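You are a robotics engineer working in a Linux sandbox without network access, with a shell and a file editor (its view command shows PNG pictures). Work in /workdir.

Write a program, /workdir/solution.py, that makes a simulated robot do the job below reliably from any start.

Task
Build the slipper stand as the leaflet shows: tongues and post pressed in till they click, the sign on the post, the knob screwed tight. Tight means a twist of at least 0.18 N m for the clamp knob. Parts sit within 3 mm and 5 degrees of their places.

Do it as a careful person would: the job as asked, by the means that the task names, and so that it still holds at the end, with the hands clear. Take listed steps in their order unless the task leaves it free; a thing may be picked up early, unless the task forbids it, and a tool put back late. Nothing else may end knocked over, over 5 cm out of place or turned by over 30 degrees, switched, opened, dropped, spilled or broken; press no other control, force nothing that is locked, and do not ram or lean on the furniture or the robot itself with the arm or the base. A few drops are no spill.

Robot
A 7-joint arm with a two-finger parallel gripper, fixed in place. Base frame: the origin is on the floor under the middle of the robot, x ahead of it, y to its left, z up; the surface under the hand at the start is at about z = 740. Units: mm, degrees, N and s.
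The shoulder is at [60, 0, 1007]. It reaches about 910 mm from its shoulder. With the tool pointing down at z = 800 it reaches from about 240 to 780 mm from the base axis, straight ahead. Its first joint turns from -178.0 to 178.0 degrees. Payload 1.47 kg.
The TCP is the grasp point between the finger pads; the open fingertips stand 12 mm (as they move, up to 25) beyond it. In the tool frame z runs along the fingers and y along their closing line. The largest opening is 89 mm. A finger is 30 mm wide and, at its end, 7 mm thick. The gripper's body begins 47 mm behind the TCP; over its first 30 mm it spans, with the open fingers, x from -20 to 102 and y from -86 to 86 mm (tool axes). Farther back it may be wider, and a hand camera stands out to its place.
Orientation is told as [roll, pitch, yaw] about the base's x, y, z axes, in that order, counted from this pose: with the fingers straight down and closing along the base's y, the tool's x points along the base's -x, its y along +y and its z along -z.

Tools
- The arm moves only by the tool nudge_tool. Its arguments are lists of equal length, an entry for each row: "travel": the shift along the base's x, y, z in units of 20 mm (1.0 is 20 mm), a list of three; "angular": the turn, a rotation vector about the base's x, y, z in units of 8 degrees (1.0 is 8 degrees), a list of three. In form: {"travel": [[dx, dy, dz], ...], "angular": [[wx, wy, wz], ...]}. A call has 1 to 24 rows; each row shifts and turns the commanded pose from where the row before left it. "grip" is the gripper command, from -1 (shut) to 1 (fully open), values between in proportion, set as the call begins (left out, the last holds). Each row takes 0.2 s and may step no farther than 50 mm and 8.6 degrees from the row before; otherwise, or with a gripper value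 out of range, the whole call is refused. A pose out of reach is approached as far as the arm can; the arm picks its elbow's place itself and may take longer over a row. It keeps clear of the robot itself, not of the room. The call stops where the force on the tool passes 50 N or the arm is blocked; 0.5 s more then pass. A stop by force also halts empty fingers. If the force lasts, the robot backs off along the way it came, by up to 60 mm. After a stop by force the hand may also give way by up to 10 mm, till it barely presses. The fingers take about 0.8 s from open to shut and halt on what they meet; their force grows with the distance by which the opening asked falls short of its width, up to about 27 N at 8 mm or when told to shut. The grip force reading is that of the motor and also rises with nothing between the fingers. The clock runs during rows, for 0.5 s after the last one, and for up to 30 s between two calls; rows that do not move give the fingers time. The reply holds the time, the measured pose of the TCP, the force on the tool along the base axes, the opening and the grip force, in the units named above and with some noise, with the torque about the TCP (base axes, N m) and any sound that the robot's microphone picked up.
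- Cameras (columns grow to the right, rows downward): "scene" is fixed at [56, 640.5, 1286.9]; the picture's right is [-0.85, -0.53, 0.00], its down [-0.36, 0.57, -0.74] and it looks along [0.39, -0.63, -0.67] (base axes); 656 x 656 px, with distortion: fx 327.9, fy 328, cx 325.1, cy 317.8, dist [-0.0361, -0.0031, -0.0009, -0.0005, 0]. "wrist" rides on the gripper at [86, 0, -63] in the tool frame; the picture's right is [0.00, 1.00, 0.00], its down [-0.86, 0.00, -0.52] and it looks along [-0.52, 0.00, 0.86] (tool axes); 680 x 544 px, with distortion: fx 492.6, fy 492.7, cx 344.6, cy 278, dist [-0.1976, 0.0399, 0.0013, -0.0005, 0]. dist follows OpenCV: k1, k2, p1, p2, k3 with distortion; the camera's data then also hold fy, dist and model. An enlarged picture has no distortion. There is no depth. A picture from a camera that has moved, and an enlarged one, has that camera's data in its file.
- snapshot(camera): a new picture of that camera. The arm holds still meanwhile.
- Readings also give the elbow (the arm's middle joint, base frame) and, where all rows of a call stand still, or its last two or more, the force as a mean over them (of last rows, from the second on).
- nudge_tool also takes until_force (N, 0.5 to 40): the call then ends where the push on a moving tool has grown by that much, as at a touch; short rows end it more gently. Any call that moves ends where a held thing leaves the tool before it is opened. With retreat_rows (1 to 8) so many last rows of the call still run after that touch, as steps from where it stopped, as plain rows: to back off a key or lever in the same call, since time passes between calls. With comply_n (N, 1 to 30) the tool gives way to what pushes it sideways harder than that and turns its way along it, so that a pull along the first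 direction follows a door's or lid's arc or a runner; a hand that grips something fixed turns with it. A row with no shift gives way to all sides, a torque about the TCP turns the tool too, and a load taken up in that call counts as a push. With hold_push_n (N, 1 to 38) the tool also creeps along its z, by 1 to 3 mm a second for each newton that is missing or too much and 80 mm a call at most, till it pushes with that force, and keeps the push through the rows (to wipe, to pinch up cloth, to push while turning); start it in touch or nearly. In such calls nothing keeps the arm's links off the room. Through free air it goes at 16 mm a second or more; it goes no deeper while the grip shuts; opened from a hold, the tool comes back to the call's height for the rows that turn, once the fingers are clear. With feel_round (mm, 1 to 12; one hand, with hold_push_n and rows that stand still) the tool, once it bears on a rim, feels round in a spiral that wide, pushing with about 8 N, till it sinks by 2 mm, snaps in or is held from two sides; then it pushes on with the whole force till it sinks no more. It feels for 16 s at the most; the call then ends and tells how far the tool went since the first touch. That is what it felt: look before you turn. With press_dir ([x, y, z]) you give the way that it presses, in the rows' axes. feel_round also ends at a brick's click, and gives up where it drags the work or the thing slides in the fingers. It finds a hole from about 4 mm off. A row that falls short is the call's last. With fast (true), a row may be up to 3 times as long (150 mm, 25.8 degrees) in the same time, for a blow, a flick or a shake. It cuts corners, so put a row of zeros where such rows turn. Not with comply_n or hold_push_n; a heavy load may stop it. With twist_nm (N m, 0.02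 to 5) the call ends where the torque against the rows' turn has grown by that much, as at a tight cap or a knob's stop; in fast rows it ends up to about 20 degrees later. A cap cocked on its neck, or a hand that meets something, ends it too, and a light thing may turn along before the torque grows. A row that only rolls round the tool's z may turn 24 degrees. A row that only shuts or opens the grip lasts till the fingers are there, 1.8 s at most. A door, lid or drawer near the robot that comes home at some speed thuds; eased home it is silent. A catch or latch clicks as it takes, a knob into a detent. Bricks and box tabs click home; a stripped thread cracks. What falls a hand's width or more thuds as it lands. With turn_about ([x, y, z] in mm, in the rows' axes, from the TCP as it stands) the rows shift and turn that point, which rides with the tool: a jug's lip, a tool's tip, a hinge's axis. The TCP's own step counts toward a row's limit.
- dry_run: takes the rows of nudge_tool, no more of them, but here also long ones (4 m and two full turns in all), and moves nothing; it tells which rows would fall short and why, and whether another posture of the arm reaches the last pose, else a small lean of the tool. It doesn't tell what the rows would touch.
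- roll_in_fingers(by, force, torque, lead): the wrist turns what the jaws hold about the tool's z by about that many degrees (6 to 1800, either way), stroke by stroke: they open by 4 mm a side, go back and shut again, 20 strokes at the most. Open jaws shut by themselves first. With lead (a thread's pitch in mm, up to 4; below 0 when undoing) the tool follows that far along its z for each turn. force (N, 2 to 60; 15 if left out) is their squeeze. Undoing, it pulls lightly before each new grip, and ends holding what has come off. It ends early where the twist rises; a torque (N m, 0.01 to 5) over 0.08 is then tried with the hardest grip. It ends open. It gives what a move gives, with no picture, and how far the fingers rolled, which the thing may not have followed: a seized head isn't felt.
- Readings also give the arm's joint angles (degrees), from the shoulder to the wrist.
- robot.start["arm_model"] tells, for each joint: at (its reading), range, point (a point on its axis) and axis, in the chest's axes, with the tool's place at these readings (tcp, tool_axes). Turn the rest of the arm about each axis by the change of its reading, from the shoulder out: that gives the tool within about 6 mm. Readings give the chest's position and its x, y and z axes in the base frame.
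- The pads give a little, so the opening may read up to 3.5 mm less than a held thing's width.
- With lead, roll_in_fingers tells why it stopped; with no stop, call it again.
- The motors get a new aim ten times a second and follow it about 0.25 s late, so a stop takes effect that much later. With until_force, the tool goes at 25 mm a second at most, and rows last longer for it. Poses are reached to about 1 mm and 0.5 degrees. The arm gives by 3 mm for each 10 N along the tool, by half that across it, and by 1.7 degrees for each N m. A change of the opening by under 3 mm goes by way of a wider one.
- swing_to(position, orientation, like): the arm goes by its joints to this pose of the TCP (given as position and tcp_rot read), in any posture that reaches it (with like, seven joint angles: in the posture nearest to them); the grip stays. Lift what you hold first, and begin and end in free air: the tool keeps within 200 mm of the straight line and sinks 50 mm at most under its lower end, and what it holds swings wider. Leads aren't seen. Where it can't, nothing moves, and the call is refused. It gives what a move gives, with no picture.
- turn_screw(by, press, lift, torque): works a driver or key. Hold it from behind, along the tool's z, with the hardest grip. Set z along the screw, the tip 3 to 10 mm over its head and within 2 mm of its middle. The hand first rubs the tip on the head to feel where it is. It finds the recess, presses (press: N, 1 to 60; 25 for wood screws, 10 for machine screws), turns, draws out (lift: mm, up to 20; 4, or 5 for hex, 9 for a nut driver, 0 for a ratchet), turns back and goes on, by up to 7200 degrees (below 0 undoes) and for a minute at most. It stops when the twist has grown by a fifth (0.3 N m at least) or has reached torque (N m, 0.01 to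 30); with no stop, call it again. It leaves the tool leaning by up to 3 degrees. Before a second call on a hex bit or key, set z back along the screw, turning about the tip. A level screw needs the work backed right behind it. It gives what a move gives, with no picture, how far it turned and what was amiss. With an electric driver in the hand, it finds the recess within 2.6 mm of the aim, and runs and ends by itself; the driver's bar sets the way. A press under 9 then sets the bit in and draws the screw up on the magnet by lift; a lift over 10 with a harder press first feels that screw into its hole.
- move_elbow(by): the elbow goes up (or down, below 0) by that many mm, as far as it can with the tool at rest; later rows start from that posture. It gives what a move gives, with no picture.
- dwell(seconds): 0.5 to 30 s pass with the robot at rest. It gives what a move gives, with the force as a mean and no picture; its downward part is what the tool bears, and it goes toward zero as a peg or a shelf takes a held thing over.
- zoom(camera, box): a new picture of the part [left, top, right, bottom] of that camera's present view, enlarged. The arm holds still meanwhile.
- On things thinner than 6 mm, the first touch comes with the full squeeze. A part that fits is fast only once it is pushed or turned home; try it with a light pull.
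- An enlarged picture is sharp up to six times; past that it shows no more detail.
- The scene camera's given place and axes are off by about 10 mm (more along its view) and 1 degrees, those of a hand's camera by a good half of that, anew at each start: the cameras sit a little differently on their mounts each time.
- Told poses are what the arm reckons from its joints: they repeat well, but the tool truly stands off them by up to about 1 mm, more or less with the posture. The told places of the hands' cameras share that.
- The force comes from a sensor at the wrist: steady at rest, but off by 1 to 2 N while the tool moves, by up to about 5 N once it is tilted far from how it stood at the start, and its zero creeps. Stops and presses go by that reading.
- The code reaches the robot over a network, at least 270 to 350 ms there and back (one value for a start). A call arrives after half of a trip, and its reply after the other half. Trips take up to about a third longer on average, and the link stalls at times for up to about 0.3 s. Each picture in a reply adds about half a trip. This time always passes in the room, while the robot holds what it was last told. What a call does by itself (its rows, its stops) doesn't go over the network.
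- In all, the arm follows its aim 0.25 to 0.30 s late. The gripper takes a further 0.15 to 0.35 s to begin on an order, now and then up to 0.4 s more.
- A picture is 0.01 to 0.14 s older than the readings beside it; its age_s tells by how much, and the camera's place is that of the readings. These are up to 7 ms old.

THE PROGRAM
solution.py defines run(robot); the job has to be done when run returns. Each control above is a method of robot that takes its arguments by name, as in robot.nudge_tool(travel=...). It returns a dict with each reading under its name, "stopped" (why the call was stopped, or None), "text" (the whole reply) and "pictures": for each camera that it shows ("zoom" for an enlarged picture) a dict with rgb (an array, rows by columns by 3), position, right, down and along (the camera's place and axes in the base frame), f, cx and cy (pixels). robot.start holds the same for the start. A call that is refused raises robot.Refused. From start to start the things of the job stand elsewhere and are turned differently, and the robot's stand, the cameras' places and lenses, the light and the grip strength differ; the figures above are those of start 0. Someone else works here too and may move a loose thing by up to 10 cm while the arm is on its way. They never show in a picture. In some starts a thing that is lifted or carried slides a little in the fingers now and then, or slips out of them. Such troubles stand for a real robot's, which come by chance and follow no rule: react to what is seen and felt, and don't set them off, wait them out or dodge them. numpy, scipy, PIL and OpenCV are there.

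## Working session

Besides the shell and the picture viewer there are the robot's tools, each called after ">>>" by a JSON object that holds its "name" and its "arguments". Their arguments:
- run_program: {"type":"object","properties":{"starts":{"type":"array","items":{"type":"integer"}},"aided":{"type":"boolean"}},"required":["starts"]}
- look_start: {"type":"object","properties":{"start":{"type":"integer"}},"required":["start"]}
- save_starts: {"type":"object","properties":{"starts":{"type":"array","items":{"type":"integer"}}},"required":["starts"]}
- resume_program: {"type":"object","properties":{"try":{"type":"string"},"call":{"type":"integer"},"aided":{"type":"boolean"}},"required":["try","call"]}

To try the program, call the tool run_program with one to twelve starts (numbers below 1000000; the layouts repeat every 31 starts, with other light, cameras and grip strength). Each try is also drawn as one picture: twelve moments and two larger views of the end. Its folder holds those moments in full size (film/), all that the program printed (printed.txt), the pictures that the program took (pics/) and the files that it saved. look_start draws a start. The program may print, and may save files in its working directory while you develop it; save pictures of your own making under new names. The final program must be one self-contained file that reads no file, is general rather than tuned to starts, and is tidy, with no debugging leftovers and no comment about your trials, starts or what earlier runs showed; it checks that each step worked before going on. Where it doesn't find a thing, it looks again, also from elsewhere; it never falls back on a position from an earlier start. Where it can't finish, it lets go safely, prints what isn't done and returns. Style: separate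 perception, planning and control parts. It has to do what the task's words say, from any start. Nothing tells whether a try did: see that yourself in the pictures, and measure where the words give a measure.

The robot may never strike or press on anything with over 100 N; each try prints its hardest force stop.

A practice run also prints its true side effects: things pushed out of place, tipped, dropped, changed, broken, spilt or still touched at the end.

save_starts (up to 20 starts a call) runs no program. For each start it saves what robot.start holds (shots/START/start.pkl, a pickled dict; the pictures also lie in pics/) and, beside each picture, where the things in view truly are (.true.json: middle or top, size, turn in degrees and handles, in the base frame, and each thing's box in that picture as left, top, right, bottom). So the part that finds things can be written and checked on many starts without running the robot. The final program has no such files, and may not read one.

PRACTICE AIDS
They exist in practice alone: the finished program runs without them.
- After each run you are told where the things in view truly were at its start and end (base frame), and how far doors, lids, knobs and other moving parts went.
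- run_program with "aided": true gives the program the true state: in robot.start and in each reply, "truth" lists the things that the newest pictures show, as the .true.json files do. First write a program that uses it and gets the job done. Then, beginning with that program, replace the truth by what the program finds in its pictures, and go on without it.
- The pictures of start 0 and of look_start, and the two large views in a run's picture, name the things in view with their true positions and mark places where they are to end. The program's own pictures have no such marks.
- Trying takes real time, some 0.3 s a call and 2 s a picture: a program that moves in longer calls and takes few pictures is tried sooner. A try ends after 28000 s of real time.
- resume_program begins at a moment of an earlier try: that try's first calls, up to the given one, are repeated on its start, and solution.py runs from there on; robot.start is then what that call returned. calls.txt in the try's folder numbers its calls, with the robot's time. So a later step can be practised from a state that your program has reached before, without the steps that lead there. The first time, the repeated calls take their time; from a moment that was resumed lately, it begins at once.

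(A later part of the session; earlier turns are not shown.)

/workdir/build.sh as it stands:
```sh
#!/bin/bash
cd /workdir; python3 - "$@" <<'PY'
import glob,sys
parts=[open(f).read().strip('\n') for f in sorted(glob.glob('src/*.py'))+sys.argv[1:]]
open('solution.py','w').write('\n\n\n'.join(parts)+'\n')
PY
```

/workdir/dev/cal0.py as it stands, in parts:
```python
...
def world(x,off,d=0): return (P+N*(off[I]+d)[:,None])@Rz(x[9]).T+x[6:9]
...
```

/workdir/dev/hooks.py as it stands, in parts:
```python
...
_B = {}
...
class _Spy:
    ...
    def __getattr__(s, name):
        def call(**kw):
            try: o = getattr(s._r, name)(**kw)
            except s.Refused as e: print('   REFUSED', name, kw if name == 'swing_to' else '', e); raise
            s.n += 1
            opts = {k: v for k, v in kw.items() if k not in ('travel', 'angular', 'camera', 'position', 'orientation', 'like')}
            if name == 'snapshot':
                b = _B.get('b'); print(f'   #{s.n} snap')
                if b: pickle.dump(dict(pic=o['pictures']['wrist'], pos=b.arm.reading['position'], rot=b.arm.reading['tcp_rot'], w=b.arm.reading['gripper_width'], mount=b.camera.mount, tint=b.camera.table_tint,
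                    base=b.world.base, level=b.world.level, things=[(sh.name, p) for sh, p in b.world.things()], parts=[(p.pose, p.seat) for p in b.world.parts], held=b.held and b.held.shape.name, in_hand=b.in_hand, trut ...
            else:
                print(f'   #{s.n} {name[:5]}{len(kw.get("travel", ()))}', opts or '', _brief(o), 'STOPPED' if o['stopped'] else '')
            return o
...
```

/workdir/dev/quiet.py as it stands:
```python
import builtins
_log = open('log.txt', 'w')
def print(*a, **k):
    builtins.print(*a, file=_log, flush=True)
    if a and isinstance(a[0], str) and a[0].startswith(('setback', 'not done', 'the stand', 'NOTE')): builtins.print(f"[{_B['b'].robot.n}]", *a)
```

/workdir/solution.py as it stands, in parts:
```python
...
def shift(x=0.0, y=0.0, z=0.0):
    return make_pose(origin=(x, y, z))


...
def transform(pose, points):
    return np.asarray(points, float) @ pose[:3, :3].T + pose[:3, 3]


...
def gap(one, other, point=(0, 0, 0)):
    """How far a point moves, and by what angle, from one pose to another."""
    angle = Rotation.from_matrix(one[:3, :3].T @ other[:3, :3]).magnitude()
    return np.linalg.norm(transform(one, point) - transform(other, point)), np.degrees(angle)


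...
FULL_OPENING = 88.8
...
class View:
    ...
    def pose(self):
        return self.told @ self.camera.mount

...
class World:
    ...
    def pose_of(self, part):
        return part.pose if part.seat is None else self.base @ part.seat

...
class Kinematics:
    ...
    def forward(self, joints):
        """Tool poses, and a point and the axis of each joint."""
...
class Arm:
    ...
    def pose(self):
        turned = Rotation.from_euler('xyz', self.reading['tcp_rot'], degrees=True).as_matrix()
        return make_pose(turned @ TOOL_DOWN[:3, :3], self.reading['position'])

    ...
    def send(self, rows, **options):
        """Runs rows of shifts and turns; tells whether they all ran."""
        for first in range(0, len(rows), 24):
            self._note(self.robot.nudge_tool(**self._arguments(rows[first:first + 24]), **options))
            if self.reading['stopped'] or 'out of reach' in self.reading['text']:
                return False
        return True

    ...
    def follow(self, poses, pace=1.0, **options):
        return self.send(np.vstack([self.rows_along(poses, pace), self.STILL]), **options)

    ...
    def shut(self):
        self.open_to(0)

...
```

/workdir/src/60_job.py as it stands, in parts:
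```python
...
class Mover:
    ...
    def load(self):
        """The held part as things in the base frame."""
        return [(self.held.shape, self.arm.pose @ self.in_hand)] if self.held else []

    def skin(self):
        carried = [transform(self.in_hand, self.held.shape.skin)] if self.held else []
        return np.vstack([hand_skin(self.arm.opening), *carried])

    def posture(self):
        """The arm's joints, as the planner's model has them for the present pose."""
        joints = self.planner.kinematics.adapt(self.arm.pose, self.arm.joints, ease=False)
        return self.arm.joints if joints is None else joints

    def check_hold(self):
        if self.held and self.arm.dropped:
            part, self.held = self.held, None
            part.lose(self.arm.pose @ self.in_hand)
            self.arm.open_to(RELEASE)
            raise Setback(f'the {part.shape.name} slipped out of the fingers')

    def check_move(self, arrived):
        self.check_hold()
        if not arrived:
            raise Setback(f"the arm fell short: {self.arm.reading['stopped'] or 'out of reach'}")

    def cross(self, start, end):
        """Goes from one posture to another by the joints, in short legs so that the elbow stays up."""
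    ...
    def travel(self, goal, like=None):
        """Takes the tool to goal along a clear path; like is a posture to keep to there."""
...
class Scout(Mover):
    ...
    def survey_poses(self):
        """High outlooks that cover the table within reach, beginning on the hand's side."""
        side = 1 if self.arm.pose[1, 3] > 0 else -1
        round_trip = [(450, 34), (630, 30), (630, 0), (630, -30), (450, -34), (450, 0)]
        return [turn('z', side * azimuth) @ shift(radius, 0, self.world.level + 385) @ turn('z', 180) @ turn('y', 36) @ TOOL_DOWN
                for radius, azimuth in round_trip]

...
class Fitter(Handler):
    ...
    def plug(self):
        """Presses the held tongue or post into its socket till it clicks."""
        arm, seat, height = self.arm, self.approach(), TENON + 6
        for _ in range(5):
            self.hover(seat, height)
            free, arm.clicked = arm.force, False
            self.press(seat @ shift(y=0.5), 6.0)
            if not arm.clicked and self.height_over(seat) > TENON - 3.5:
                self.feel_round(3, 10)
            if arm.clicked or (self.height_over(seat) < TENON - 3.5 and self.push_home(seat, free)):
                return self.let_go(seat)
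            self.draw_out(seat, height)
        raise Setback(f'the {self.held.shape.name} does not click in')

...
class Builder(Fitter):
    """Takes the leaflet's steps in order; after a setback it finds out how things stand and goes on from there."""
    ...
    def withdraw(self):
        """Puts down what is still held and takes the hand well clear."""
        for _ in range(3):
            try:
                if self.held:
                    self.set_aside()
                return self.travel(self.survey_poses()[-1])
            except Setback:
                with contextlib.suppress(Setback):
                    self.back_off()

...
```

```bash
cd /workdir; for k in 128 132 133; do echo $k; grep -B2 -E "left the tool" runs/020_start$k/log.txt | grep -v '^--' | sed -E "s/ +/ /g; s/q: \[[^]]*\]//; s/; the commanded.*//" | cut -c1-200; done; ./build.sh; cd dev; OMP_NUM_THREADS=1 python3 presses.py 20_128 20_132 20_133 20_153
```

```text
128
 #76 nudge1 {'grip': -1.0} t: 168.6 [725.8, -144.2, 766.7] [-0.1, 14.7, -179.5] mf: [0.34, 0.01, 0.08] w: 52.0 g: 27.4  
 #77 nudge8 {'until_force': 12} t: 171.3 [725.7, -144.1, 796.4] [-0.1, 14.8, -179.5] mf: [0.42, -0.13, -0.63] w: 52.0 g: 27.3  
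 #78 nudge6 t: 174.2 [725.9, -144.3, 916.4] [-0.1, 14.7, -179.5] mf: [0.22, 0.0, 0.24] w: 0.0 g: 16.5  heard: thud stopped in row 6: the held thing left the tool
 #172 nudge1 {'grip': -1.0} t: 382.2 [633.0, -258.7, 764.9] [0.1, 0.1, 177.2] mf: [0.36, 0.12, -0.09] w: 43.9 g: 28.2  
 #173 nudge8 {'until_force': 12} t: 384.9 [633.1, -258.6, 795.2] [0.0, 0.1, 177.2] mf: [0.45, 0.0, -0.62] w: 43.9 g: 27.4  
 #174 nudge4 t: 387.3 [633.1, -258.6, 824.9] [0.1, 0.2, 177.2] mf: [0.63, -0.07, -0.31] w: 0.0 g: 22.7  stopped in row 4: the held thing left the tool
132
 #73 nudge9 {'until_force': 5} t: 157.6 [668.0, 348.4, 763.0] [0.2, -0.4, 167.5] mf: [0.1, -0.11, 0.06] w: 78.0  
 #74 nudge1 {'grip': -1.0} t: 159.7 [668.0, 348.5, 763.2] [0.2, -0.4, 167.2] mf: [0.04, -0.07, 0.1] w: 52.0 g: 27.9  
 #75 nudge8 {'until_force': 12} t: 162.0 [668.1, 348.4, 790.8] [0.2, -0.4, 167.2] force: [0.3, 0.1, 0.0] w: 0.0 g: 15.6  stopped in row 7: the held thing left the tool
 #109 nudge9 {'until_force': 5} t: 236.4 [674.6, 345.4, 767.0] [0.1, -15.0, -13.3] mf: [0.25, -0.54, -0.15] w: 77.5  
 #110 nudge1 {'grip': -1.0} t: 238.8 [674.7, 345.8, 766.7] [-0.2, -15.1, -12.9] mf: [0.28, -0.25, -0.12] w: 52.0 g: 27.8  
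 #111 nudge8 {'until_force': 12} t: 241.9 [674.4, 346.2, 796.8] [-0.1, -15.1, -12.9] mf: [0.13, -0.23, -0.22] w: 0.0 g: 16.0  stopped in row 8: the held thing left the tool
 #243 nudge9 {'until_force': 5} t: 526.9 [716.2, -189.2, 767.5] [0.0, 14.8, -167.3] mf: [0.31, -0.09, -0.41] w: 69.9  
 #244 nudge1 {'grip': -1.0} t: 529.1 [716.3, -189.3, 767.8] [0.0, 14.8, -167.3] mf: [0.19, -0.04, -0.27] w: 43.9 g: 27.4  
 #245 nudge8 {'until_force': 12} t: 531.3 [716.0, -189.4, 794.1] [0.0, 14.8, -167.3] force: [-0.3, -0.3, -0.1] w: 0.0 g: 22.4  stopped in row 7: the held thing left the tool
133
 #135 nudge9 {'until_force': 5} t: 309.8 [756.4, -110.8, 769.5] [-0.1, -15.2, -90.4] mf: [-0.04, 0.12, -0.43] w: 50.0 g: 0.0  
 #136 nudge1 {'grip': -1.0} t: 311.5 [756.4, -110.8, 769.7] [-0.1, -15.2, -90.4] mf: [0.02, 0.13, -0.44] w: 24.0 g: 28.5  
 #137 nudge8 {'until_force': 12} t: 314.6 [756.1, -110.5, 799.7] [-0.1, -15.2, -90.4] mf: [0.24, -0.01, -0.64] w: 0.0 g: 23.0  stopped in row 8: the held thing left the tool
 fit feel_out short tongue d [-3.01 3.92 -5.83 -6.73 1.75 0.5 ] seen 0.65 agree 0.54
 fit feel_out short tongue d [ 0.07 -0.33 -0.76 -0.21 -0.06 0.02] seen 0.17 agree 0.20
 #214 nudge17 {'until_force': 3.0} t: 492.3 [579.1, -328.7, 800.3] [-0.1, 0.2, -111.9] force: [0.4, -0.4, -0.3] w: 0.0 g: 22.7  stopped in row 1: the held thing left the tool
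 #268 nudge1 {'grip': -1.0} t: 620.0 [697.1, 62.4, 765.3] [-0.2, -0.2, -176.2] mf: [0.23, -0.44, -0.05] w: 44.0 g: 28.2  
 #269 nudge8 {'until_force': 12} t: 622.6 [697.4, 62.7, 795.5] [-0.1, -0.1, -176.2] mf: [0.11, -0.18, -0.71] w: 44.0 g: 28.0  
 #270 swing0 t: 625.5 [644.1, 67.7, 799.3] [0.0, 0.2, -136.1] force: [-0.1, -0.5, -0.2] w: 0.0 g: 22.8  stopped: the held thing left the tool
20_128 63 l base [-0. -0.3 -0.2 -0. ] 0.98 0.96 to [ -0.2 1. -15. 0.6 -0.5 -0. ] 
20_128 141 l base [-0.5 1.4 0.3 -0.1] 0.98 0.76 to [ -0.3 3.8 -15.3 0.7 0.3 1.4] SNAP
20_128 162 p base [ 0.3 -0.8 0.1 -0.2] 0.86 0.86 to [ 0.3 -0.3 -16.1 -0.6 -0.1 0.1] SNAP
20_128 236 s base [ 0.1 -0.5 -0.4 -0.3] 0.90 0.93 to [ 0.6 1. -15.6 -0.2 -0.1 -0.4] SNAP
20_128 276 s base [ 0.5 -0.2 -0.3 -0.2] 0.81 0.97 to [-0.1 1.1 -0.7 -0.9 -0.1 -0.7] 
20_132 63 l base [-0.1 0.8 -0. 0. ] 0.99 0.98 to [ -0.1 1.1 -16.8 0.1 0.1 0.1] SNAP
20_132 173 l base [ 0.1 -0.8 0.5 -0.1] 0.79 0.99 to [ 0. 0.9 -1.6 0.7 -0.5 -1. ] 
20_132 195 p base [ 0. 0.8 -0.1 -0. ] 1.00 0.97 to [ 0.1 1.1 -16.4 -0.7 0.2 -0.2] 
20_132 234 s base [ 0.1 1.1 -0.3 -0.1] 0.98 1.00 to [ 0.2 1.2 -1.5 0. -0.1 0.3] 
20_132 302 s base [ 0.1 1. -0.1 -0.2] 0.98 0.99 to [ -0.2 1.1 -16.2 -0.6 0.1 0. ] SNAP
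20_133 91 l base [ 0.7 0.6 0.3 -0. ] 0.86 0.98 to [ 0. 2. -15.9 0.6 0.1 -0.2] SNAP
20_133 126 l base [ 1.3 0.8 0.9 -0.1] 0.79 1.00 to [ 0.2 1.2 -15.6 0.2 -0.1 -0.3] SNAP
20_133 199 p base [-1.3 0.5 -0.1 -0. ] 0.98 0.93 to [ 0.1 1.3 -16.3 0.3 0.1 0.3] SNAP
20_133 257 s base [-1.5 1.1 -0.1 0. ] 0.96 0.95 to [ 0.4 1.2 -15.5 0.4 0.1 -0.2] SNAP
20_133 330 s base [-0.4 0.6 -0.6 -0.2] 0.87 0.89 to [ 0.2 1.9 -15.3 0.4 -0. 0.1] SNAP
20_153 61 l base [-0.4 -0.3 0.2 -0.1] 0.81 1.00 to [ -0.2 1.9 -16.3 0.6 -0.1 -0.1] SNAP
20_153 96 l base [-0.1 -0.1 0.1 0. ] 0.83 0.96 to [ -0.6 3. -16.6 1. 0.1 -0.1] SNAP
20_153 115 p base [-0. 0.2 -0.1 -0. ] 1.00 0.98 to [ 0.6 0.8 -1.2 -1.1 -0.3 0.2] 
20_153 152 s base [-0. 0.9 -0.1 0. ] 0.98 0.99 to [ 0. 0.2 -1.3 0.2 -0. -0.2] 
20_153 195 s base [-0.8 1.1 0.2 -0.1] 0.81 1.00 to [ 0.2 1.2 -16.5 -0.4 -0.1 0.5] SNAP
```

```bash
cd /workdir; for k in 128 132 133 153; do d=runs/020_start$k; echo $k $(ls $d/pics | wc -l) $(stat -c %y $d/v002.pkl $d/log.txt $d/film.png 2>/dev/null | cut -c12-19); done; ls runs/020_start128 | head -20; du -sh runs; df -h /workdir | tail -1
```

```text
128 128 21:44:42 00:00:00
132 148 21:45:05 00:00:00
133 172 21:47:12 00:00:00
153 82 21:41:39 00:00:00
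calls.txt
film
film.png
log.txt
pics
printed.txt
s028.pkl
s055.pkl
s066.pkl
s079.pkl
s105.pkl
s133.pkl
s143.pkl
s154.pkl
s164.pkl
s175.pkl
s200.pkl
s226.pkl
s238.pkl
s268.pkl
1.8G	runs
/dev/vda        252G  3.3G   78G   4% /
```

```bash
cd /workdir; python3 - <<'EOF'
def sub(f,a,b):
    s=open(f).read(); assert s.count(a)==1,(f,a,s.count(a)); open(f,'w').write(s.replace(a,b))
j='src/60_job.py'
sub(j,"seat @ shift(y=0.5)","seat @ shift(y=1.0)")
sub(j,"return self.travel(self.survey_poses()[-1])","return self.travel(max(self.survey_poses()[::4], key=lambda pose: gap(pose, self.world.base)[0]))")
h='dev/hooks.py'
sub(h,"                b = _B.get('b'); print(f'   #{s.n} snap')\n","                b = _B.get('b'); print(f'   #{s.n} snap'); _B.setdefault('truths', []).append(o.get('truth'))\n")
open(h,'a').write('''
_NAMES = {'long tongue': 'long tongue', 'short tongue': 'short tongue', 'post': 'stand post', 'sign': 'sign', 'knob': 'knob'}
_inspect = Builder.inspect
def _checked_inspect(self, part, place):
    _B['truths'] = []; r = _inspect(self, part, place); pose = self.world.pose_of(part)
    at = place if pose is None else transform(pose, part.shape.middle)
    T = [t for tr in _B['truths'] if tr for t in (tr['things'] if isinstance(tr, dict) else tr) if _NAMES[part.shape.name] in t['name']]
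    t = min(T, key=lambda t: np.linalg.norm(np.array(t['centre']) - at), default=None)
    print('  INSPECT', self.robot.n, part.shape.name, r, 'at', at.round(), 'true', t and (t['centre'], t.get('tilt'), round(float(np.linalg.norm(np.array(t['centre']) - at)), 1)),
          'tilt', None if pose is None else round(float(np.degrees(np.arccos(np.clip(pose[2, 2], -1, 1))))), 'up', None if pose is None else pose[2, :3].round(2))
    return r
Builder.inspect = _checked_inspect
''')
EOF
cat > dev/drops.py <<'EOF'
_travel, _press = Builder.travel, Builder.press
def _rng(b):
    if 'rng' not in _B: _B['rng'] = np.random.default_rng(int(b.first['pictures']['wrist']['rgb'].sum()) if 'pictures' in b.first else 0); _B['drops'] = 0
    return _B['rng']
def _release(b, poses):
    arm = b.arm; _B['drops'] += 1; g = float(np.clip(2 * (arm.opening + 14) / FULL_OPENING - 1, -1, 1))
    print('  DROP', b.robot.n, b.held.shape.name, transform(arm.pose @ b.in_hand, b.held.shape.middle).round())
    arm.follow([arm.pose, *poses], grip=g); arm.send(np.zeros((6, 6))); arm.shut(); b.check_hold()
def _dropping_travel(self, goal, like=None):
    r = _rng(self)
    if self.held and _B['drops'] < 6 and r.random() < 0.33:
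        path = self.planner.path(self.arm.pose, self.posture(), goal, self.skin(), like)
        if path:
            rise, across, descent = path; K = self.planner.kinematics; arm = self.arm
            if len(rise): self.check_move(arm.follow([arm.pose, *rise]))
            qs = np.vstack([np.linspace(a, b, 20) for a, b in itertools.pairwise(across)]); k = int(r.integers(2, len(qs) + 4))
            for a, b in itertools.pairwise(across[:min(k, len(qs) - 1) // 20 + 1] + [qs[min(k, len(qs) - 1)]]): self.cross(a, b)
            _release(self, K.forward(qs[k:k + 3])[0] if k < len(qs) - 3 else [arm.pose])
            return _travel(self, goal, like)
    return _travel(self, goal, like)
def _dropping_press(self, seat, force, steer=True):
    r = _rng(self)
    if _B['drops'] < 7 and steer and r.random() < 0.1: _release(self, [self.arm.pose])
    return _press(self, seat, force, steer)
Builder.travel, Builder.press = _dropping_travel, _dropping_press
EOF
./build.sh dev/hooks.py dev/drops.py dev/quiet.py; python3 -c "import ast;ast.parse(open('solution.py').read())"; python3 -c "
import pickle; d=pickle.load(open('runs/020_start128/v002.pkl','rb')); print(type(d['truth']), str(d['truth'])[:600])"
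```

```text
Traceback (most recent call last):
  File "<string>", line 2, in <module>
    import pickle; d=pickle.load(open('runs/020_start128/v002.pkl','rb')); print(type(d['truth']), str(d['truth'])[:600])
                                 ~~~~^^^^^^^^^^^^^^^^^^^^^^^^^^^^^^^^^^^
FileNotFoundError: [Errno 2] No such file or directory: 'runs/020_start128/v002.pkl'
```

```bash
cd /workdir; python3 -c "
import pickle,glob; d=pickle.load(open(sorted(glob.glob('runs/020_start128/v*.pkl'))[12],'rb')); print(type(d['truth']), str(d['truth'])[:900])"
```

```text
<class 'list'> [{'name': 'slipper stand base', 'centre': [613.0, 20.0, 753.0], 'size': [240.0, 150.0, 26.0], 'yaw': -88.0, 'tilt': 0, 'foot_top_z': [740.0, 766.0]}, {'name': 'slipper sign', 'centre': [503.0, -241.0, 758.0], 'size': [110.0, 24.0, 36.0], 'yaw': -83.0, 'tilt': 0, 'foot_top_z': [740.0, 776.0]}, {'name': 'short tongue', 'centre': [604.0, -258.0, 746.0], 'size': [44.0, 12.0, 131.0], 'yaw': -93.0, 'tilt': 90, 'foot_top_z': [740.0, 752.0]}, {'name': 'short tongue', 'centre': [716.0, 211.0, 746.0], 'size': [44.0, 12.0, 131.0], 'yaw': -85.0, 'tilt': 90, 'foot_top_z': [740.0, 752.0]}, {'name': 'long tongue', 'centre': [512.0, 273.0, 746.0], 'size': [52.0, 12.0, 181.0], 'yaw': -122.0, 'tilt': 90, 'foot_top_z': [740.0, 752.0]}, {'name': 'long tongue', 'centre': [660.0, -145.0, 746.0], 'size': [52.0, 12.0, 181.0], 'yaw': -89.0, 'tilt': 90, 'foot_top_z': [740.0, 752.0]}, {'name': 'stand post', 'centr
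```

>>> {"name": "run_program", "arguments": {"starts": [155,156,157,158,160,162,165,167,168,177,179,180], "aided": true}}

```text
start 155: the program ran to its end; ended at 3509 s after 1591 calls; force stops 0; side effects: none; picture: runs/021_start155/film.png
truly, at the start (base frame, mm): slipper stand base middle [685.0, 95.0, 753.0], turned -82.0 degrees; slipper sign middle [476.0, -49.0, 758.0], turned 147.0 degrees; short tongue middle [680.0, -199.0, 746.0], turned -79.0 degrees; short tongue middle [703.0, 280.0, 746.0], turned -92.0 degrees; long tongue middle [626.0, 367.0, 746.0], turned -77.0 degrees; long tongue middle [715.0, -101.0, 746.0], turned -97.0 degrees; stand post middle [812.0, 107.0, 749.0], turned 179.0 degrees; clamp knob middle [498.0, 245.0, 754.0], turned -51.0 degrees
truly, at the end (base frame, mm): slipper stand base middle [685.0, 95.0, 753.0], turned -82.0 degrees; slipper sign middle [470.0, -52.0, 758.0], turned 138.0 degrees; short tongue middle [645.0, 25.0, 772.0], turned -102.0 degrees; short tongue middle [587.0, -168.0, 746.0], turned -46.0 degrees; long tongue middle [718.0, 166.0, 840.0], turned -82.0 degrees; long tongue middle [735.0, 35.0, 840.0], turned -82.0 degrees; stand post middle [685.0, 95.0, 876.0], turned 98.0 degrees; clamp knob middle [498.0, 245.0, 754.0], turned -51.0 degrees
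[139] setback while mounting the post: the post slipped out of the fingers
[285] setback while mounting the short tongue: the short tongue slipped out of the fingers
[420] setback while mounting the short tongue: the fingers missed the short tongue
[574] setback while mounting the short tongue: the short tongue slipped out of the fingers
[742] setback while mounting the short tongue: the short tongue slipped out of the fingers
[895] setback while mounting the short tongue: the short tongue slipped out of the fingers
[1044] setback while mounting the short tongue: the short tongue slipped out of the fingers
[1204] setback while mounting the short tongue: the short tongue does not come over its place
[1342] setback while mounting the short tongue: the short tongue does not come over its place
[1466] setback while mounting the short tongue: the short tongue does not come over its place
[1578] setback while mounting the short tongue: the short tongue does not come over its place
[1591] not done: mounting the short tongue, mounting the short tongue, mounting the sign, mounting the knob, tightening the knob

start 156: the program ran to its end; ended at 1956 s after 737 calls; force stops 0; side effects: stand long was dropped, not set down; picture: runs/021_start156/film.png
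truly, at the start (base frame, mm): slipper stand base middle [639.0, -98.0, 753.0], turned -88.0 degrees; slipper sign middle [476.0, -254.0, 758.0], turned -101.0 degrees; short tongue middle [631.0, -406.0, 746.0], turned -73.0 degrees; short tongue middle [573.0, 91.0, 746.0], turned -103.0 degrees; long tongue middle [753.0, 143.0, 746.0], turned -85.0 degrees; long tongue middle [649.0, -313.0, 746.0], turned -91.0 degrees; stand post middle [750.0, -121.0, 749.0], turned -179.0 degrees; clamp knob middle [695.0, 221.0, 754.0], turned 167.0 degrees
truly, at the end (base frame, mm): slipper stand base middle [639.0, -98.0, 753.0], turned -88.0 degrees; short tongue middle [594.0, -34.0, 815.0], turned -88.0 degrees; long tongue middle [678.0, -30.0, 840.0], turned 92.0 degrees; small nine tile middle [500.0, 255.0, 749.0], turned -78.0 degrees; small zero tile middle [500.0, 330.0, 749.0], turned -155.0 degrees; small seven tile middle [500.0, 400.0, 749.0], turned -70.0 degrees; small two tile middle [575.0, 255.0, 749.0], turned -65.0 degrees; small six tile middle [575.0, 330.0, 749.0], turned -105.0 degrees
[63] setback while mounting the long tongue: the long tongue slipped out of the fingers
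[104] setback while mounting the long tongue: the long tongue slipped out of the fingers
[159] setback while mounting the long tongue: the long tongue slipped out of the fingers
[203] setback while mounting the long tongue: the long tongue slipped out of the fingers
[248] setback while mounting the long tongue: the long tongue slipped out of the fingers
[289] setback while mounting the long tongue: the long tongue slipped out of the fingers
[340] setback while mounting the long tongue: there is no way to take the long tongue
[385] setback while mounting the long tongue: the long tongue slipped out of the fingers
[425] setback while mounting the long tongue: the long tongue slipped out of the fingers
[524] setback while mounting the short tongue: the short tongue slipped out of the fingers
[573] setback while mounting the short tongue: the short tongue slipped out of the fingers
[631] setback while mounting the short tongue: the short tongue slipped out of the fingers
[735] the stand is built

start 157: the program ran to its end; ended at 2179 s after 979 calls; force stops 0; side effects: price small two was pushed out of place; stand sign was dropped, not set down; picture: runs/021_start157/film.png
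truly, at the start (base frame, mm): slipper stand base middle [635.0, -105.0, 753.0], turned -86.0 degrees; slipper sign middle [434.0, -35.0, 758.0], turned -164.0 degrees; short tongue middle [567.0, -419.0, 746.0], turned -85.0 degrees; short tongue middle [652.0, 67.0, 746.0], turned -86.0 degrees; long tongue middle [644.0, 150.0, 746.0], turned -84.0 degrees; long tongue middle [664.0, -299.0, 746.0], turned -98.0 degrees; stand post middle [755.0, -111.0, 749.0], turned -180.0 degrees; clamp knob middle [435.0, 64.0, 754.0], turned 32.0 degrees; small nine tile middle [500.0, 255.0, 749.0], turned -78.0 degrees; small two tile middle [575.0, 255.0, 749.0], turned -65.0 degrees
truly, at the end (base frame, mm): slipper stand base middle [635.0, -105.0, 753.0], turned -85.0 degrees; slipper sign middle [352.0, -318.0, 752.0], turned 104.0 degrees; short tongue middle [598.0, -175.0, 815.0], turned -85.0 degrees; short tongue middle [588.0, -43.0, 815.0], turned -85.0 degrees; long tongue middle [671.0, -36.0, 840.0], turned 95.0 degrees; long tongue middle [682.0, -168.0, 840.0], turned -85.0 degrees; stand post middle [635.0, -105.0, 876.0], turned -85.0 degrees; clamp knob middle [435.0, 64.0, 754.0], turned 32.0 degrees; small nine tile middle [479.0, 253.0, 749.0], turned -49.0 degrees; small two tile middle [519.0, 276.0, 749.0], turned -36.0 degrees; small zero tile middle [500.0, 330.0, 749.0], turned -155.0 degrees; small seven tile middle [500.0, 400.0, 749.0], turned -70.0 degrees; small six tile middle [575.0, 330.0, 749.0], turned -105.0 degrees
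[80] setback while mounting the long tongue: the long tongue slipped out of the fingers
[121] setback while mounting the long tongue: the long tongue slipped out of the fingers
[295] setback while mounting the short tongue: the short tongue slipped out of the fingers
[347] setback while mounting the short tongue: the short tongue slipped out of the fingers
[397] setback while mounting the short tongue: the short tongue slipped out of the fingers
[434] setback while mounting the short tongue: the short tongue slipped out of the fingers
[490] setback while mounting the short tongue: the short tongue slipped out of the fingers
[568] setback while mounting the sign: the sign slipped out of the fingers
[594] setback while mounting the sign: there is no way to take the sign
[632] setback while mounting the sign: something is in the way under the sign
[641] setback while mounting the sign: the sign slipped out of the fingers
[717] setback while mounting the sign: there is no way to take the sign
[796] setback while mounting the sign: the fingers missed the sign
[827] setback while mounting the sign: the sign is no longer where it was
[886] setback while mounting the sign: no sign is to be seen
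[917] setback while mounting the sign: the sign is no longer where it was
[977] setback while mounting the sign: no sign is to be seen
[979] not done: mounting the sign, mounting the knob, tightening the knob

start 158: the program ran to its end; ended at 1738 s after 754 calls; force stops 0; side effects: none; picture: runs/021_start158/film.png
truly, at the start (base frame, mm): slipper stand base middle [645.0, 89.0, 753.0], turned -93.0 degrees; slipper sign middle [461.0, 39.0, 758.0], turned -60.0 degrees; short tongue middle [691.0, -225.0, 746.0], turned -60.0 degrees; short tongue middle [695.0, 269.0, 746.0], turned -83.0 degrees; long tongue middle [736.0, 378.0, 746.0], turned -108.0 degrees; long tongue middle [676.0, -91.0, 746.0], turned -96.0 degrees; stand post middle [755.0, 89.0, 749.0], turned -180.0 degrees; clamp knob middle [506.0, 285.0, 754.0], turned 62.0 degrees; small nine tile middle [500.0, 455.0, 749.0], turned -78.0 degrees; small zero tile middle [500.0, 530.0, 749.0], turned -155.0 degrees; small two tile middle [575.0, 455.0, 749.0], turned -65.0 degrees; small six tile middle [575.0, 530.0, 749.0], turned -105.0 degrees; small seven tile middle [500.0, 600.0, 749.0], turned -70.0 degrees; small one tile middle [575.0, 600.0, 749.0], turned -98.0 degrees; per sack tile middle [650.0, 520.0, 748.0], turned -110.0 degrees
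truly, at the end (base frame, mm): slipper stand base middle [645.0, 89.0, 753.0], turned -93.0 degrees; slipper sign middle [470.0, 107.0, 758.0], turned -68.0 degrees; short tongue middle [607.0, 157.0, 815.0], turned -93.0 degrees; short tongue middle [600.0, 26.0, 815.0], turned -92.0 degrees; long tongue middle [684.0, 21.0, 841.0], turned -93.0 degrees; long tongue middle [691.0, 153.0, 840.0], turned 87.0 degrees; stand post middle [645.0, 89.0, 876.0], turned -93.0 degrees; clamp knob middle [506.0, 285.0, 754.0], turned 62.0 degrees
[65] setback while mounting the long tongue: the long tongue slipped out of the fingers
[104] setback while mounting the long tongue: the fingers missed the long tongue
[183] setback while mounting the long tongue: the long tongue slipped out of the fingers
[255] setback while mounting the long tongue: no long tongue is to be seen
[432] setback while mounting the sign: the sign is no longer where it was
[451] setback while mounting the sign: there is no way to take the sign
[472] setback while mounting the sign: the sign is no longer where it was
[495] setback while mounting the sign: the sign is no longer where it was
[517] setback while mounting the sign: the sign is no longer where it was
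[539] setback while mounting the sign: the sign is no longer where it was
[601] setback while mounting the sign: the sign is no longer where it was
[623] setback while mounting the sign: the sign is no longer where it was
[687] setback while mounting the sign: the sign is no longer where it was
[751] setback while mounting the sign: the sign is no longer where it was
[754] not done: mounting the sign, mounting the knob, tightening the knob

start 160: the program ran to its end; ended at 3017 s after 1350 calls; force stops 0; side effects: stand long was dropped, not set down; picture: runs/021_start160/film.png
truly, at the start (base frame, mm): slipper stand base middle [546.0, 53.0, 753.0], turned -2.0 degrees; slipper sign middle [475.0, -282.0, 758.0], turned -45.0 degrees; short tongue middle [676.0, -278.0, 746.0], turned -104.0 degrees; short tongue middle [665.0, 170.0, 746.0], turned -90.0 degrees; long tongue middle [654.0, 238.0, 746.0], turned -91.0 degrees; long tongue middle [560.0, -95.0, 746.0], turned -106.0 degrees; stand post middle [725.0, -3.0, 749.0], turned -178.0 degrees; clamp knob middle [706.0, 317.0, 754.0], turned -24.0 degrees
truly, at the end (base frame, mm): slipper stand base middle [546.0, 53.0, 753.0], turned -2.0 degrees; slipper sign middle [546.0, 53.0, 974.0], turned -3.0 degrees; short tongue middle [478.0, 14.0, 815.0], turned -2.0 degrees; short tongue middle [610.0, 9.0, 815.0], turned -2.0 degrees; long tongue middle [481.0, 97.0, 840.0], turned -1.0 degrees; long tongue middle [613.0, 92.0, 840.0], turned -3.0 degrees; stand post middle [546.0, 53.0, 876.0], turned -2.0 degrees; clamp knob middle [687.0, 266.0, 754.0], turned -10.0 degrees
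[68] setback while mounting the long tongue: the long tongue is no longer where it was
[124] setback while mounting the long tongue: the long tongue slipped out of the fingers
[197] setback while mounting the long tongue: no long tongue is to be seen
[271] setback while mounting the long tongue: no long tongue is to be seen
[386] setback while mounting the long tongue: the long tongue does not click in
[402] setback while mounting the long tongue: the long tongue slipped out of the fingers
[456] setback while mounting the long tongue: the long tongue slipped out of the fingers
[590] setback while mounting the short tongue: the short tongue slipped out of the fingers
[630] setback while mounting the short tongue: the short tongue slipped out of the fingers
[707] setback while mounting the knob: the knob slipped out of the fingers
[778] setback while mounting the knob: no knob is to be seen
[848] setback while mounting the knob: no knob is to be seen
[918] setback while mounting the knob: no knob is to be seen
[989] setback while mounting the knob: no knob is to be seen
[1060] setback while mounting the knob: no knob is to be seen
[1130] setback while mounting the knob: no knob is to be seen
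[1201] setback while mounting the knob: no knob is to be seen
[1271] setback while mounting the knob: no knob is to be seen
[1341] setback while mounting the knob: no knob is to be seen
[1342] not done: mounting the knob, tightening the knob

start 162: the program ran to its end; ended at 2089 s after 844 calls; force stops 0; side effects: stand post was dropped, not set down; picture: runs/021_start162/film.png
truly, at the start (base frame, mm): slipper stand base middle [636.0, -59.0, 753.0], turned -96.0 degrees; slipper sign middle [436.0, -193.0, 758.0], turned -53.0 degrees; short tongue middle [612.0, -360.0, 746.0], turned -111.0 degrees; short tongue middle [727.0, 143.0, 746.0], turned -75.0 degrees; long tongue middle [545.0, 218.0, 746.0], turned -101.0 degrees; long tongue middle [679.0, -240.0, 746.0], turned -92.0 degrees; stand post middle [755.0, -61.0, 749.0], turned -180.0 degrees; clamp knob middle [821.0, 45.0, 754.0], turned 47.0 degrees
truly, at the end (base frame, mm): slipper stand base middle [635.0, -59.0, 753.0], turned -96.0 degrees; slipper sign middle [636.0, -59.0, 974.0], turned -96.0 degrees; short tongue middle [600.0, 11.0, 815.0], turned -96.0 degrees; short tongue middle [586.0, -120.0, 815.0], turned -96.0 degrees; long tongue middle [684.0, 2.0, 840.0], turned -97.0 degrees; long tongue middle [670.0, -129.0, 840.0], turned -97.0 degrees; stand post middle [635.0, -59.0, 876.0], turned -96.0 degrees; clamp knob middle [635.0, -59.0, 1006.0], turned -17.0 degrees; small nine tile middle [500.0, 305.0, 749.0], turned -78.0 degrees; small zero tile middle [500.0, 380.0, 749.0], turned -155.0 degrees; small two tile middle [575.0, 305.0, 749.0], turned -65.0 degrees; small seven tile middle [500.0, 450.0, 749.0], turned -70.0 degrees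; small six tile middle [575.0, 380.0, 749.0], turned -105.0 degrees
[77] setback while mounting the long tongue: the long tongue slipped out of the fingers
[180] setback while mounting the long tongue: the long tongue slipped out of the fingers
[250] setback while mounting the long tongue: the long tongue slipped out of the fingers
[314] setback while mounting the long tongue: the fingers missed the long tongue
[447] setback while mounting the post: there is no way to take the post
[529] setback while mounting the post: the base is no longer where it was
[547] setback while mounting the post: the post slipped out of the fingers
[600] setback while mounting the post: the post slipped out of the fingers
[666] setback while mounting the short tongue: the fingers missed the short tongue
[844] the stand is built

start 165: the program ran to its end; ended at 1592 s after 607 calls; force stops 0; side effects: none; picture: runs/021_start165/film.png
truly, at the start (base frame, mm): slipper stand base middle [595.0, 1.0, 753.0], turned -92.0 degrees; slipper sign middle [440.0, -25.0, 758.0], turned 99.0 degrees; short tongue middle [646.0, -319.0, 746.0], turned -99.0 degrees; short tongue middle [665.0, 170.0, 746.0], turned -90.0 degrees; long tongue middle [609.0, 255.0, 746.0], turned -78.0 degrees; long tongue middle [588.0, -187.0, 746.0], turned -73.0 degrees; stand post middle [768.0, 40.0, 749.0], turned 180.0 degrees; clamp knob middle [733.0, 331.0, 754.0], turned 95.0 degrees
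truly, at the end (base frame, mm): slipper stand base middle [595.0, 1.0, 753.0], turned -92.0 degrees; slipper sign middle [595.0, 1.0, 974.0], turned 87.0 degrees; short tongue middle [555.0, 68.0, 815.0], turned -92.0 degrees; short tongue middle [551.0, -64.0, 815.0], turned 89.0 degrees; long tongue middle [634.0, -66.0, 840.0], turned -91.0 degrees; long tongue middle [639.0, 66.0, 840.0], turned -91.0 degrees; stand post middle [595.0, 1.0, 876.0], turned -91.0 degrees; clamp knob middle [595.0, 1.0, 1006.0], turned 50.0 degrees
[77] setback while mounting the long tongue: something is in the way under the long tongue
[79] setback while mounting the long tongue: the long tongue slipped out of the fingers
[139] setback while mounting the post: the post slipped out of the fingers
[233] setback while mounting the post: the post slipped out of the fingers
[271] setback while mounting the post: the post slipped out of the fingers
[357] setback while mounting the short tongue: the short tongue slipped out of the fingers
[397] setback while mounting the short tongue: the short tongue slipped out of the fingers
[441] setback while mounting the short tongue: the short tongue slipped out of the fingers
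[607] the stand is built

start 167: the program ran to its end; ended at 2858 s after 1301 calls; force stops 0; side effects: stand long was dropped, not set down; stand post was dropped, not set down; picture: runs/021_start167/film.png
truly, at the start (base frame, mm): slipper stand base middle [456.0, 10.0, 753.0], turned -117.0 degrees; slipper sign middle [598.0, -336.0, 758.0], turned -90.0 degrees; short tongue middle [733.0, -343.0, 746.0], turned -110.0 degrees; short tongue middle [674.0, 110.0, 746.0], turned -111.0 degrees; long tongue middle [712.0, 204.0, 746.0], turned -94.0 degrees; long tongue middle [720.0, -245.0, 746.0], turned -90.0 degrees; stand post middle [715.0, -84.0, 749.0], turned 155.0 degrees; clamp knob middle [712.0, 285.0, 754.0], turned -17.0 degrees
truly, at the end (base frame, mm): slipper stand base middle [434.0, -74.0, 753.0], turned -119.0 degrees; slipper sign middle [598.0, -336.0, 758.0], turned -90.0 degrees; short tongue middle [733.0, -343.0, 746.0], turned -110.0 degrees; short tongue middle [674.0, 110.0, 746.0], turned -111.0 degrees; long tongue middle [502.0, -37.0, 840.0], turned 62.0 degrees; long tongue middle [438.0, -152.0, 840.0], turned 61.0 degrees; stand post middle [109.0, 206.0, 55.0], turned 105.0 degrees; clamp knob middle [712.0, 285.0, 754.0], turned -17.0 degrees; small nine tile middle [550.0, 305.0, 749.0], turned -78.0 degrees; small zero tile middle [550.0, 380.0, 749.0], turned -155.0 degrees
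[62] setback while mounting the long tongue: the long tongue slipped out of the fingers
[103] setback while mounting the long tongue: the long tongue slipped out of the fingers
[232] setback while mounting the long tongue: no long tongue is to be seen
[271] setback while mounting the long tongue: the long tongue slipped out of the fingers
[365] setback while mounting the long tongue: no long tongue is to be seen
[489] setback while mounting the post: the post slipped out of the fingers
[638] setback while mounting the post: the post slipped out of the fingers
[727] setback while mounting the post: no post is to be seen
[808] setback while mounting the post: no post is to be seen
[891] setback while mounting the post: no post is to be seen
[968] setback while mounting the post: no post is to be seen
[1045] setback while mounting the post: no post is to be seen
[1133] setback while mounting the post: no post is to be seen
[1216] setback while mounting the post: no post is to be seen
[1299] setback while mounting the post: no post is to be seen
[1301] not done: mounting the post, mounting the short tongue, mounting the short tongue, mounting the sign, mounting the knob, tightening the knob

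start 168: the program ran to its end; ended at 2189 s after 929 calls; force stops 1, the hardest at 53 N; side effects: none; picture: runs/021_start168/film.png
truly, at the start (base frame, mm): slipper stand base middle [606.0, -1.0, 753.0], turned -95.0 degrees; slipper sign middle [403.0, 22.0, 758.0], turned -111.0 degrees; short tongue middle [680.0, -303.0, 746.0], turned -80.0 degrees; short tongue middle [578.0, 164.0, 746.0], turned -92.0 degrees; long tongue middle [678.0, 240.0, 746.0], turned -90.0 degrees; long tongue middle [648.0, -197.0, 746.0], turned -96.0 degrees; stand post middle [745.0, 0.0, 749.0], turned -179.0 degrees; clamp knob middle [520.0, -214.0, 754.0], turned -71.0 degrees
truly, at the end (base frame, mm): slipper stand base middle [611.0, -22.0, 753.0], turned -98.0 degrees; slipper sign middle [403.0, 22.0, 758.0], turned -111.0 degrees; short tongue middle [579.0, 49.0, 815.0], turned 81.0 degrees; short tongue middle [537.0, -343.0, 746.0], turned 118.0 degrees; long tongue middle [644.0, -93.0, 840.0], turned -99.0 degrees; long tongue middle [662.0, 37.0, 840.0], turned -99.0 degrees; stand post middle [611.0, -22.0, 876.0], turned 81.0 degrees; clamp knob middle [521.0, -214.0, 754.0], turned -72.0 degrees; small nine tile middle [500.0, 355.0, 749.0], turned -78.0 degrees; small zero tile middle [500.0, 430.0, 749.0], turned -155.0 degrees; small two tile middle [575.0, 355.0, 749.0], turned -65.0 degrees
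[62] setback while mounting the long tongue: the long tongue slipped out of the fingers
[111] setback while mounting the long tongue: the long tongue slipped out of the fingers
[212] setback while mounting the post: the post slipped out of the fingers
[292] setback while mounting the post: the post slipped out of the fingers
[325] setback while mounting the post: the fingers missed the post
[399] setback while mounting the short tongue: the short tongue slipped out of the fingers
[438] setback while mounting the short tongue: the short tongue slipped out of the fingers
[480] setback while mounting the short tongue: the short tongue slipped out of the fingers
[518] setback while mounting the short tongue: the short tongue slipped out of the fingers
[592] setback while mounting the short tongue: the fingers missed the short tongue
[657] setback while mounting the short tongue: the base is no longer where it was
[698] setback while mounting the short tongue: the base is no longer where it was
[742] setback while mounting the short tongue: the base is no longer where it was
[779] setback while mounting the short tongue: there is no way to take the short tongue
[814] setback while mounting the short tongue: the short tongue slipped out of the fingers
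[871] setback while mounting the short tongue: the base is no longer where it was
[872] setback while mounting the short tongue: there is no way to an outlook
[873] setback while mounting the short tongue: there is no way to an outlook
[914] setback while mounting the short tongue: the base is no longer where it was
[929] not done: mounting the short tongue, mounting the sign, mounting the knob, tightening the knob

start 177: the program ran to its end; ended at 1829 s after 808 calls; force stops 0; side effects: stand sign was dropped, not set down; stand long was dropped, not set down; picture: runs/021_start177/film.png
truly, at the start (base frame, mm): slipper stand base middle [513.0, -59.0, 753.0], turned -127.0 degrees; slipper sign middle [489.0, -313.0, 758.0], turned 175.0 degrees; short tongue middle [622.0, -377.0, 746.0], turned -83.0 degrees; short tongue middle [709.0, 129.0, 746.0], turned -99.0 degrees; long tongue middle [721.0, 225.0, 746.0], turned -101.0 degrees; long tongue middle [668.0, -256.0, 746.0], turned -93.0 degrees; stand post middle [722.0, -42.0, 749.0], turned 162.0 degrees; clamp knob middle [321.0, 84.0, 754.0], turned 82.0 degrees
truly, at the end (base frame, mm): slipper stand base middle [513.0, -60.0, 753.0], turned -127.0 degrees; slipper sign middle [503.0, -278.0, 758.0], turned -177.0 degrees; short tongue middle [519.0, 18.0, 815.0], turned -126.0 degrees; short tongue middle [439.0, -87.0, 815.0], turned -126.0 degrees; long tongue middle [341.0, 351.0, 746.0], turned -120.0 degrees; long tongue middle [506.0, -138.0, 840.0], turned 52.0 degrees; stand post middle [513.0, -60.0, 876.0], turned -127.0 degrees; clamp knob middle [321.0, 84.0, 754.0], turned 82.0 degrees; small nine tile middle [500.0, 305.0, 749.0], turned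 -78.0 degrees; small zero tile middle [500.0, 380.0, 749.0], turned -155.0 degrees; small two tile middle [575.0, 305.0, 749.0], turned -65.0 degrees; small seven tile middle [500.0, 450.0, 749.0], turned -70.0 degrees; small six tile middle [575.0, 380.0, 749.0], turned -105.0 degrees
[42] setback while mounting the long tongue: the long tongue slipped out of the fingers
[100] setback while mounting the long tongue: the long tongue slipped out of the fingers
[139] setback while mounting the long tongue: the long tongue slipped out of the fingers
[183] setback while mounting the post: there is no clear path
[184] setback while mounting the post: there is no way to an outlook
[185] setback while mounting the post: there is no way to an outlook
[186] setback while mounting the post: there is no way to an outlook
[187] setback while mounting the post: there is no way to an outlook
[188] setback while mounting the post: there is no way to an outlook
[198] setback while mounting the post: the arm fell short: the held thing left the tool; the commanded pose is now the measured one
[221] setback while mounting the post: the post slipped out of the fingers
[277] setback while mounting the short tongue: the short tongue slipped out of the fingers
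[394] setback while mounting the sign: the sign slipped out of the fingers
[451] setback while mounting the sign: there is no way to take the sign
[472] setback while mounting the sign: there is no way to take the sign
[530] setback while mounting the sign: no sign is to be seen
[549] setback while mounting the sign: there is no way to take the sign
[603] setback while mounting the sign: no sign is to be seen
[622] setback while mounting the sign: there is no way to take the sign
[680] setback while mounting the sign: there is no way to take the sign
[744] setback while mounting the sign: no sign is to be seen
[806] setback while mounting the sign: there is no way to take the sign
[808] not done: mounting the sign, mounting the knob, tightening the knob

start 179: the program ran to its end; ended at 1692 s after 638 calls; force stops 0; side effects: none; picture: runs/021_start179/film.png
truly, at the start (base frame, mm): slipper stand base middle [456.0, -49.0, 753.0], turned -166.0 degrees; slipper sign middle [673.0, 24.0, 758.0], turned -86.0 degrees; short tongue middle [713.0, -257.0, 746.0], turned -97.0 degrees; short tongue middle [637.0, 161.0, 746.0], turned -111.0 degrees; long tongue middle [625.0, 329.0, 746.0], turned -94.0 degrees; long tongue middle [702.0, -161.0, 746.0], turned -94.0 degrees; stand post middle [782.0, 51.0, 749.0], turned -171.0 degrees; clamp knob middle [883.0, 104.0, 754.0], turned 66.0 degrees; small nine tile middle [550.0, 405.0, 749.0], turned -78.0 degrees; small zero tile middle [550.0, 480.0, 749.0], turned -155.0 degrees; small two tile middle [625.0, 405.0, 749.0], turned -65.0 degrees; small six tile middle [625.0, 480.0, 749.0], turned -105.0 degrees; small seven tile middle [550.0, 550.0, 749.0], turned -70.0 degrees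; small one tile middle [625.0, 550.0, 749.0], turned -98.0 degrees; per sack tile middle [700.0, 470.0, 748.0], turned -110.0 degrees; round sale tile middle [700.0, 550.0, 748.0], turned -40.0 degrees
truly, at the end (base frame, mm): slipper stand base middle [456.0, -49.0, 753.0], turned -166.0 degrees; slipper sign middle [456.0, -49.0, 974.0], turned -166.0 degrees; short tongue middle [510.0, 8.0, 815.0], turned 13.0 degrees; short tongue middle [382.0, -24.0, 815.0], turned 14.0 degrees; long tongue middle [402.0, -105.0, 840.0], turned -166.0 degrees; long tongue middle [530.0, -73.0, 840.0], turned 14.0 degrees; stand post middle [456.0, -49.0, 876.0], turned -167.0 degrees; clamp knob middle [456.0, -49.0, 1006.0], turned -23.0 degrees; small nine tile middle [550.0, 405.0, 749.0], turned -78.0 degrees
[103] setback while mounting the long tongue: the long tongue slipped out of the fingers
[139] setback while mounting the long tongue: the arm fell short: stopped in row 4: the held thing left the tool; the commanded pose is now the measured one
[141] setback while mounting the long tongue: the long tongue slipped out of the fingers
[174] setback while mounting the long tongue: the arm fell short: the held thing left the tool; the commanded pose is now the measured one
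[176] setback while mounting the long tongue: the long tongue slipped out of the fingers
[252] setback while mounting the post: the post slipped out of the fingers
[288] setback while mounting the post: the post slipped out of the fingers
[342] setback while mounting the short tongue: the short tongue slipped out of the fingers
[398] setback while mounting the short tongue: the short tongue slipped out of the fingers
[458] setback while mounting the short tongue: the short tongue slipped out of the fingers
[509] setback while mounting the short tongue: the short tongue slipped out of the fingers
[638] the stand is built

start 180: the program ran to its end; ended at 1162 s after 461 calls; force stops 0; side effects: none; picture: runs/021_start180/film.png
truly, at the start (base frame, mm): slipper stand base middle [645.0, -202.0, 753.0], turned -89.0 degrees; slipper sign middle [480.0, -410.0, 758.0], turned 14.0 degrees; short tongue middle [599.0, -522.0, 746.0], turned -96.0 degrees; short tongue middle [728.0, -28.0, 746.0], turned -90.0 degrees; long tongue middle [695.0, 64.0, 746.0], turned -77.0 degrees; long tongue middle [656.0, -401.0, 746.0], turned -85.0 degrees; stand post middle [755.0, -211.0, 749.0], turned 180.0 degrees; clamp knob middle [487.0, -166.0, 754.0], turned 12.0 degrees
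truly, at the end (base frame, mm): slipper stand base middle [645.0, -202.0, 753.0], turned -89.0 degrees; slipper sign middle [480.0, -410.0, 758.0], turned 14.0 degrees; short tongue middle [599.0, -522.0, 746.0], turned -96.0 degrees; short tongue middle [728.0, -28.0, 746.0], turned -90.0 degrees; long tongue middle [726.0, -247.0, 771.0], turned -50.0 degrees; long tongue middle [598.0, -137.0, 772.0], turned 91.0 degrees; stand post middle [755.0, -210.0, 749.0], turned -180.0 degrees; clamp knob middle [487.0, -166.0, 754.0], turned 12.0 degrees; small zero tile middle [500.0, 230.0, 749.0], turned -155.0 degrees; small seven tile middle [500.0, 300.0, 749.0], turned -70.0 degrees; small nine tile middle [500.0, 155.0, 749.0], turned -78.0 degrees; small six tile middle [575.0, 230.0, 749.0], turned -105.0 degrees; small one tile middle [575.0, 300.0, 749.0], turned -98.0 degrees; small two tile middle [575.0, 155.0, 749.0], turned -65.0 degrees
[59] setback while mounting the long tongue: the long tongue slipped out of the fingers
[110] setback while mounting the long tongue: the long tongue slipped out of the fingers
[181] setback while mounting the long tongue: there is no way to take the long tongue
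[239] setback while mounting the long tongue: the long tongue slipped out of the fingers
[268] setback while mounting the long tongue: there is no way to take the long tongue
[295] setback while mounting the long tongue: there is no way to take the long tongue
[323] setback while mounting the long tongue: there is no way to take the long tongue
[350] setback while mounting the long tongue: there is no way to take the long tongue
[377] setback while mounting the long tongue: there is no way to take the long tongue
[406] setback while mounting the long tongue: there is no way to take the long tongue
[433] setback while mounting the long tongue: there is no way to take the long tongue
[460] setback while mounting the long tongue: there is no way to take the long tongue
[461] not done: mounting the long tongue, mounting the post, mounting the short tongue, mounting the short tongue, mounting the sign, mounting the knob, tightening the knob
```

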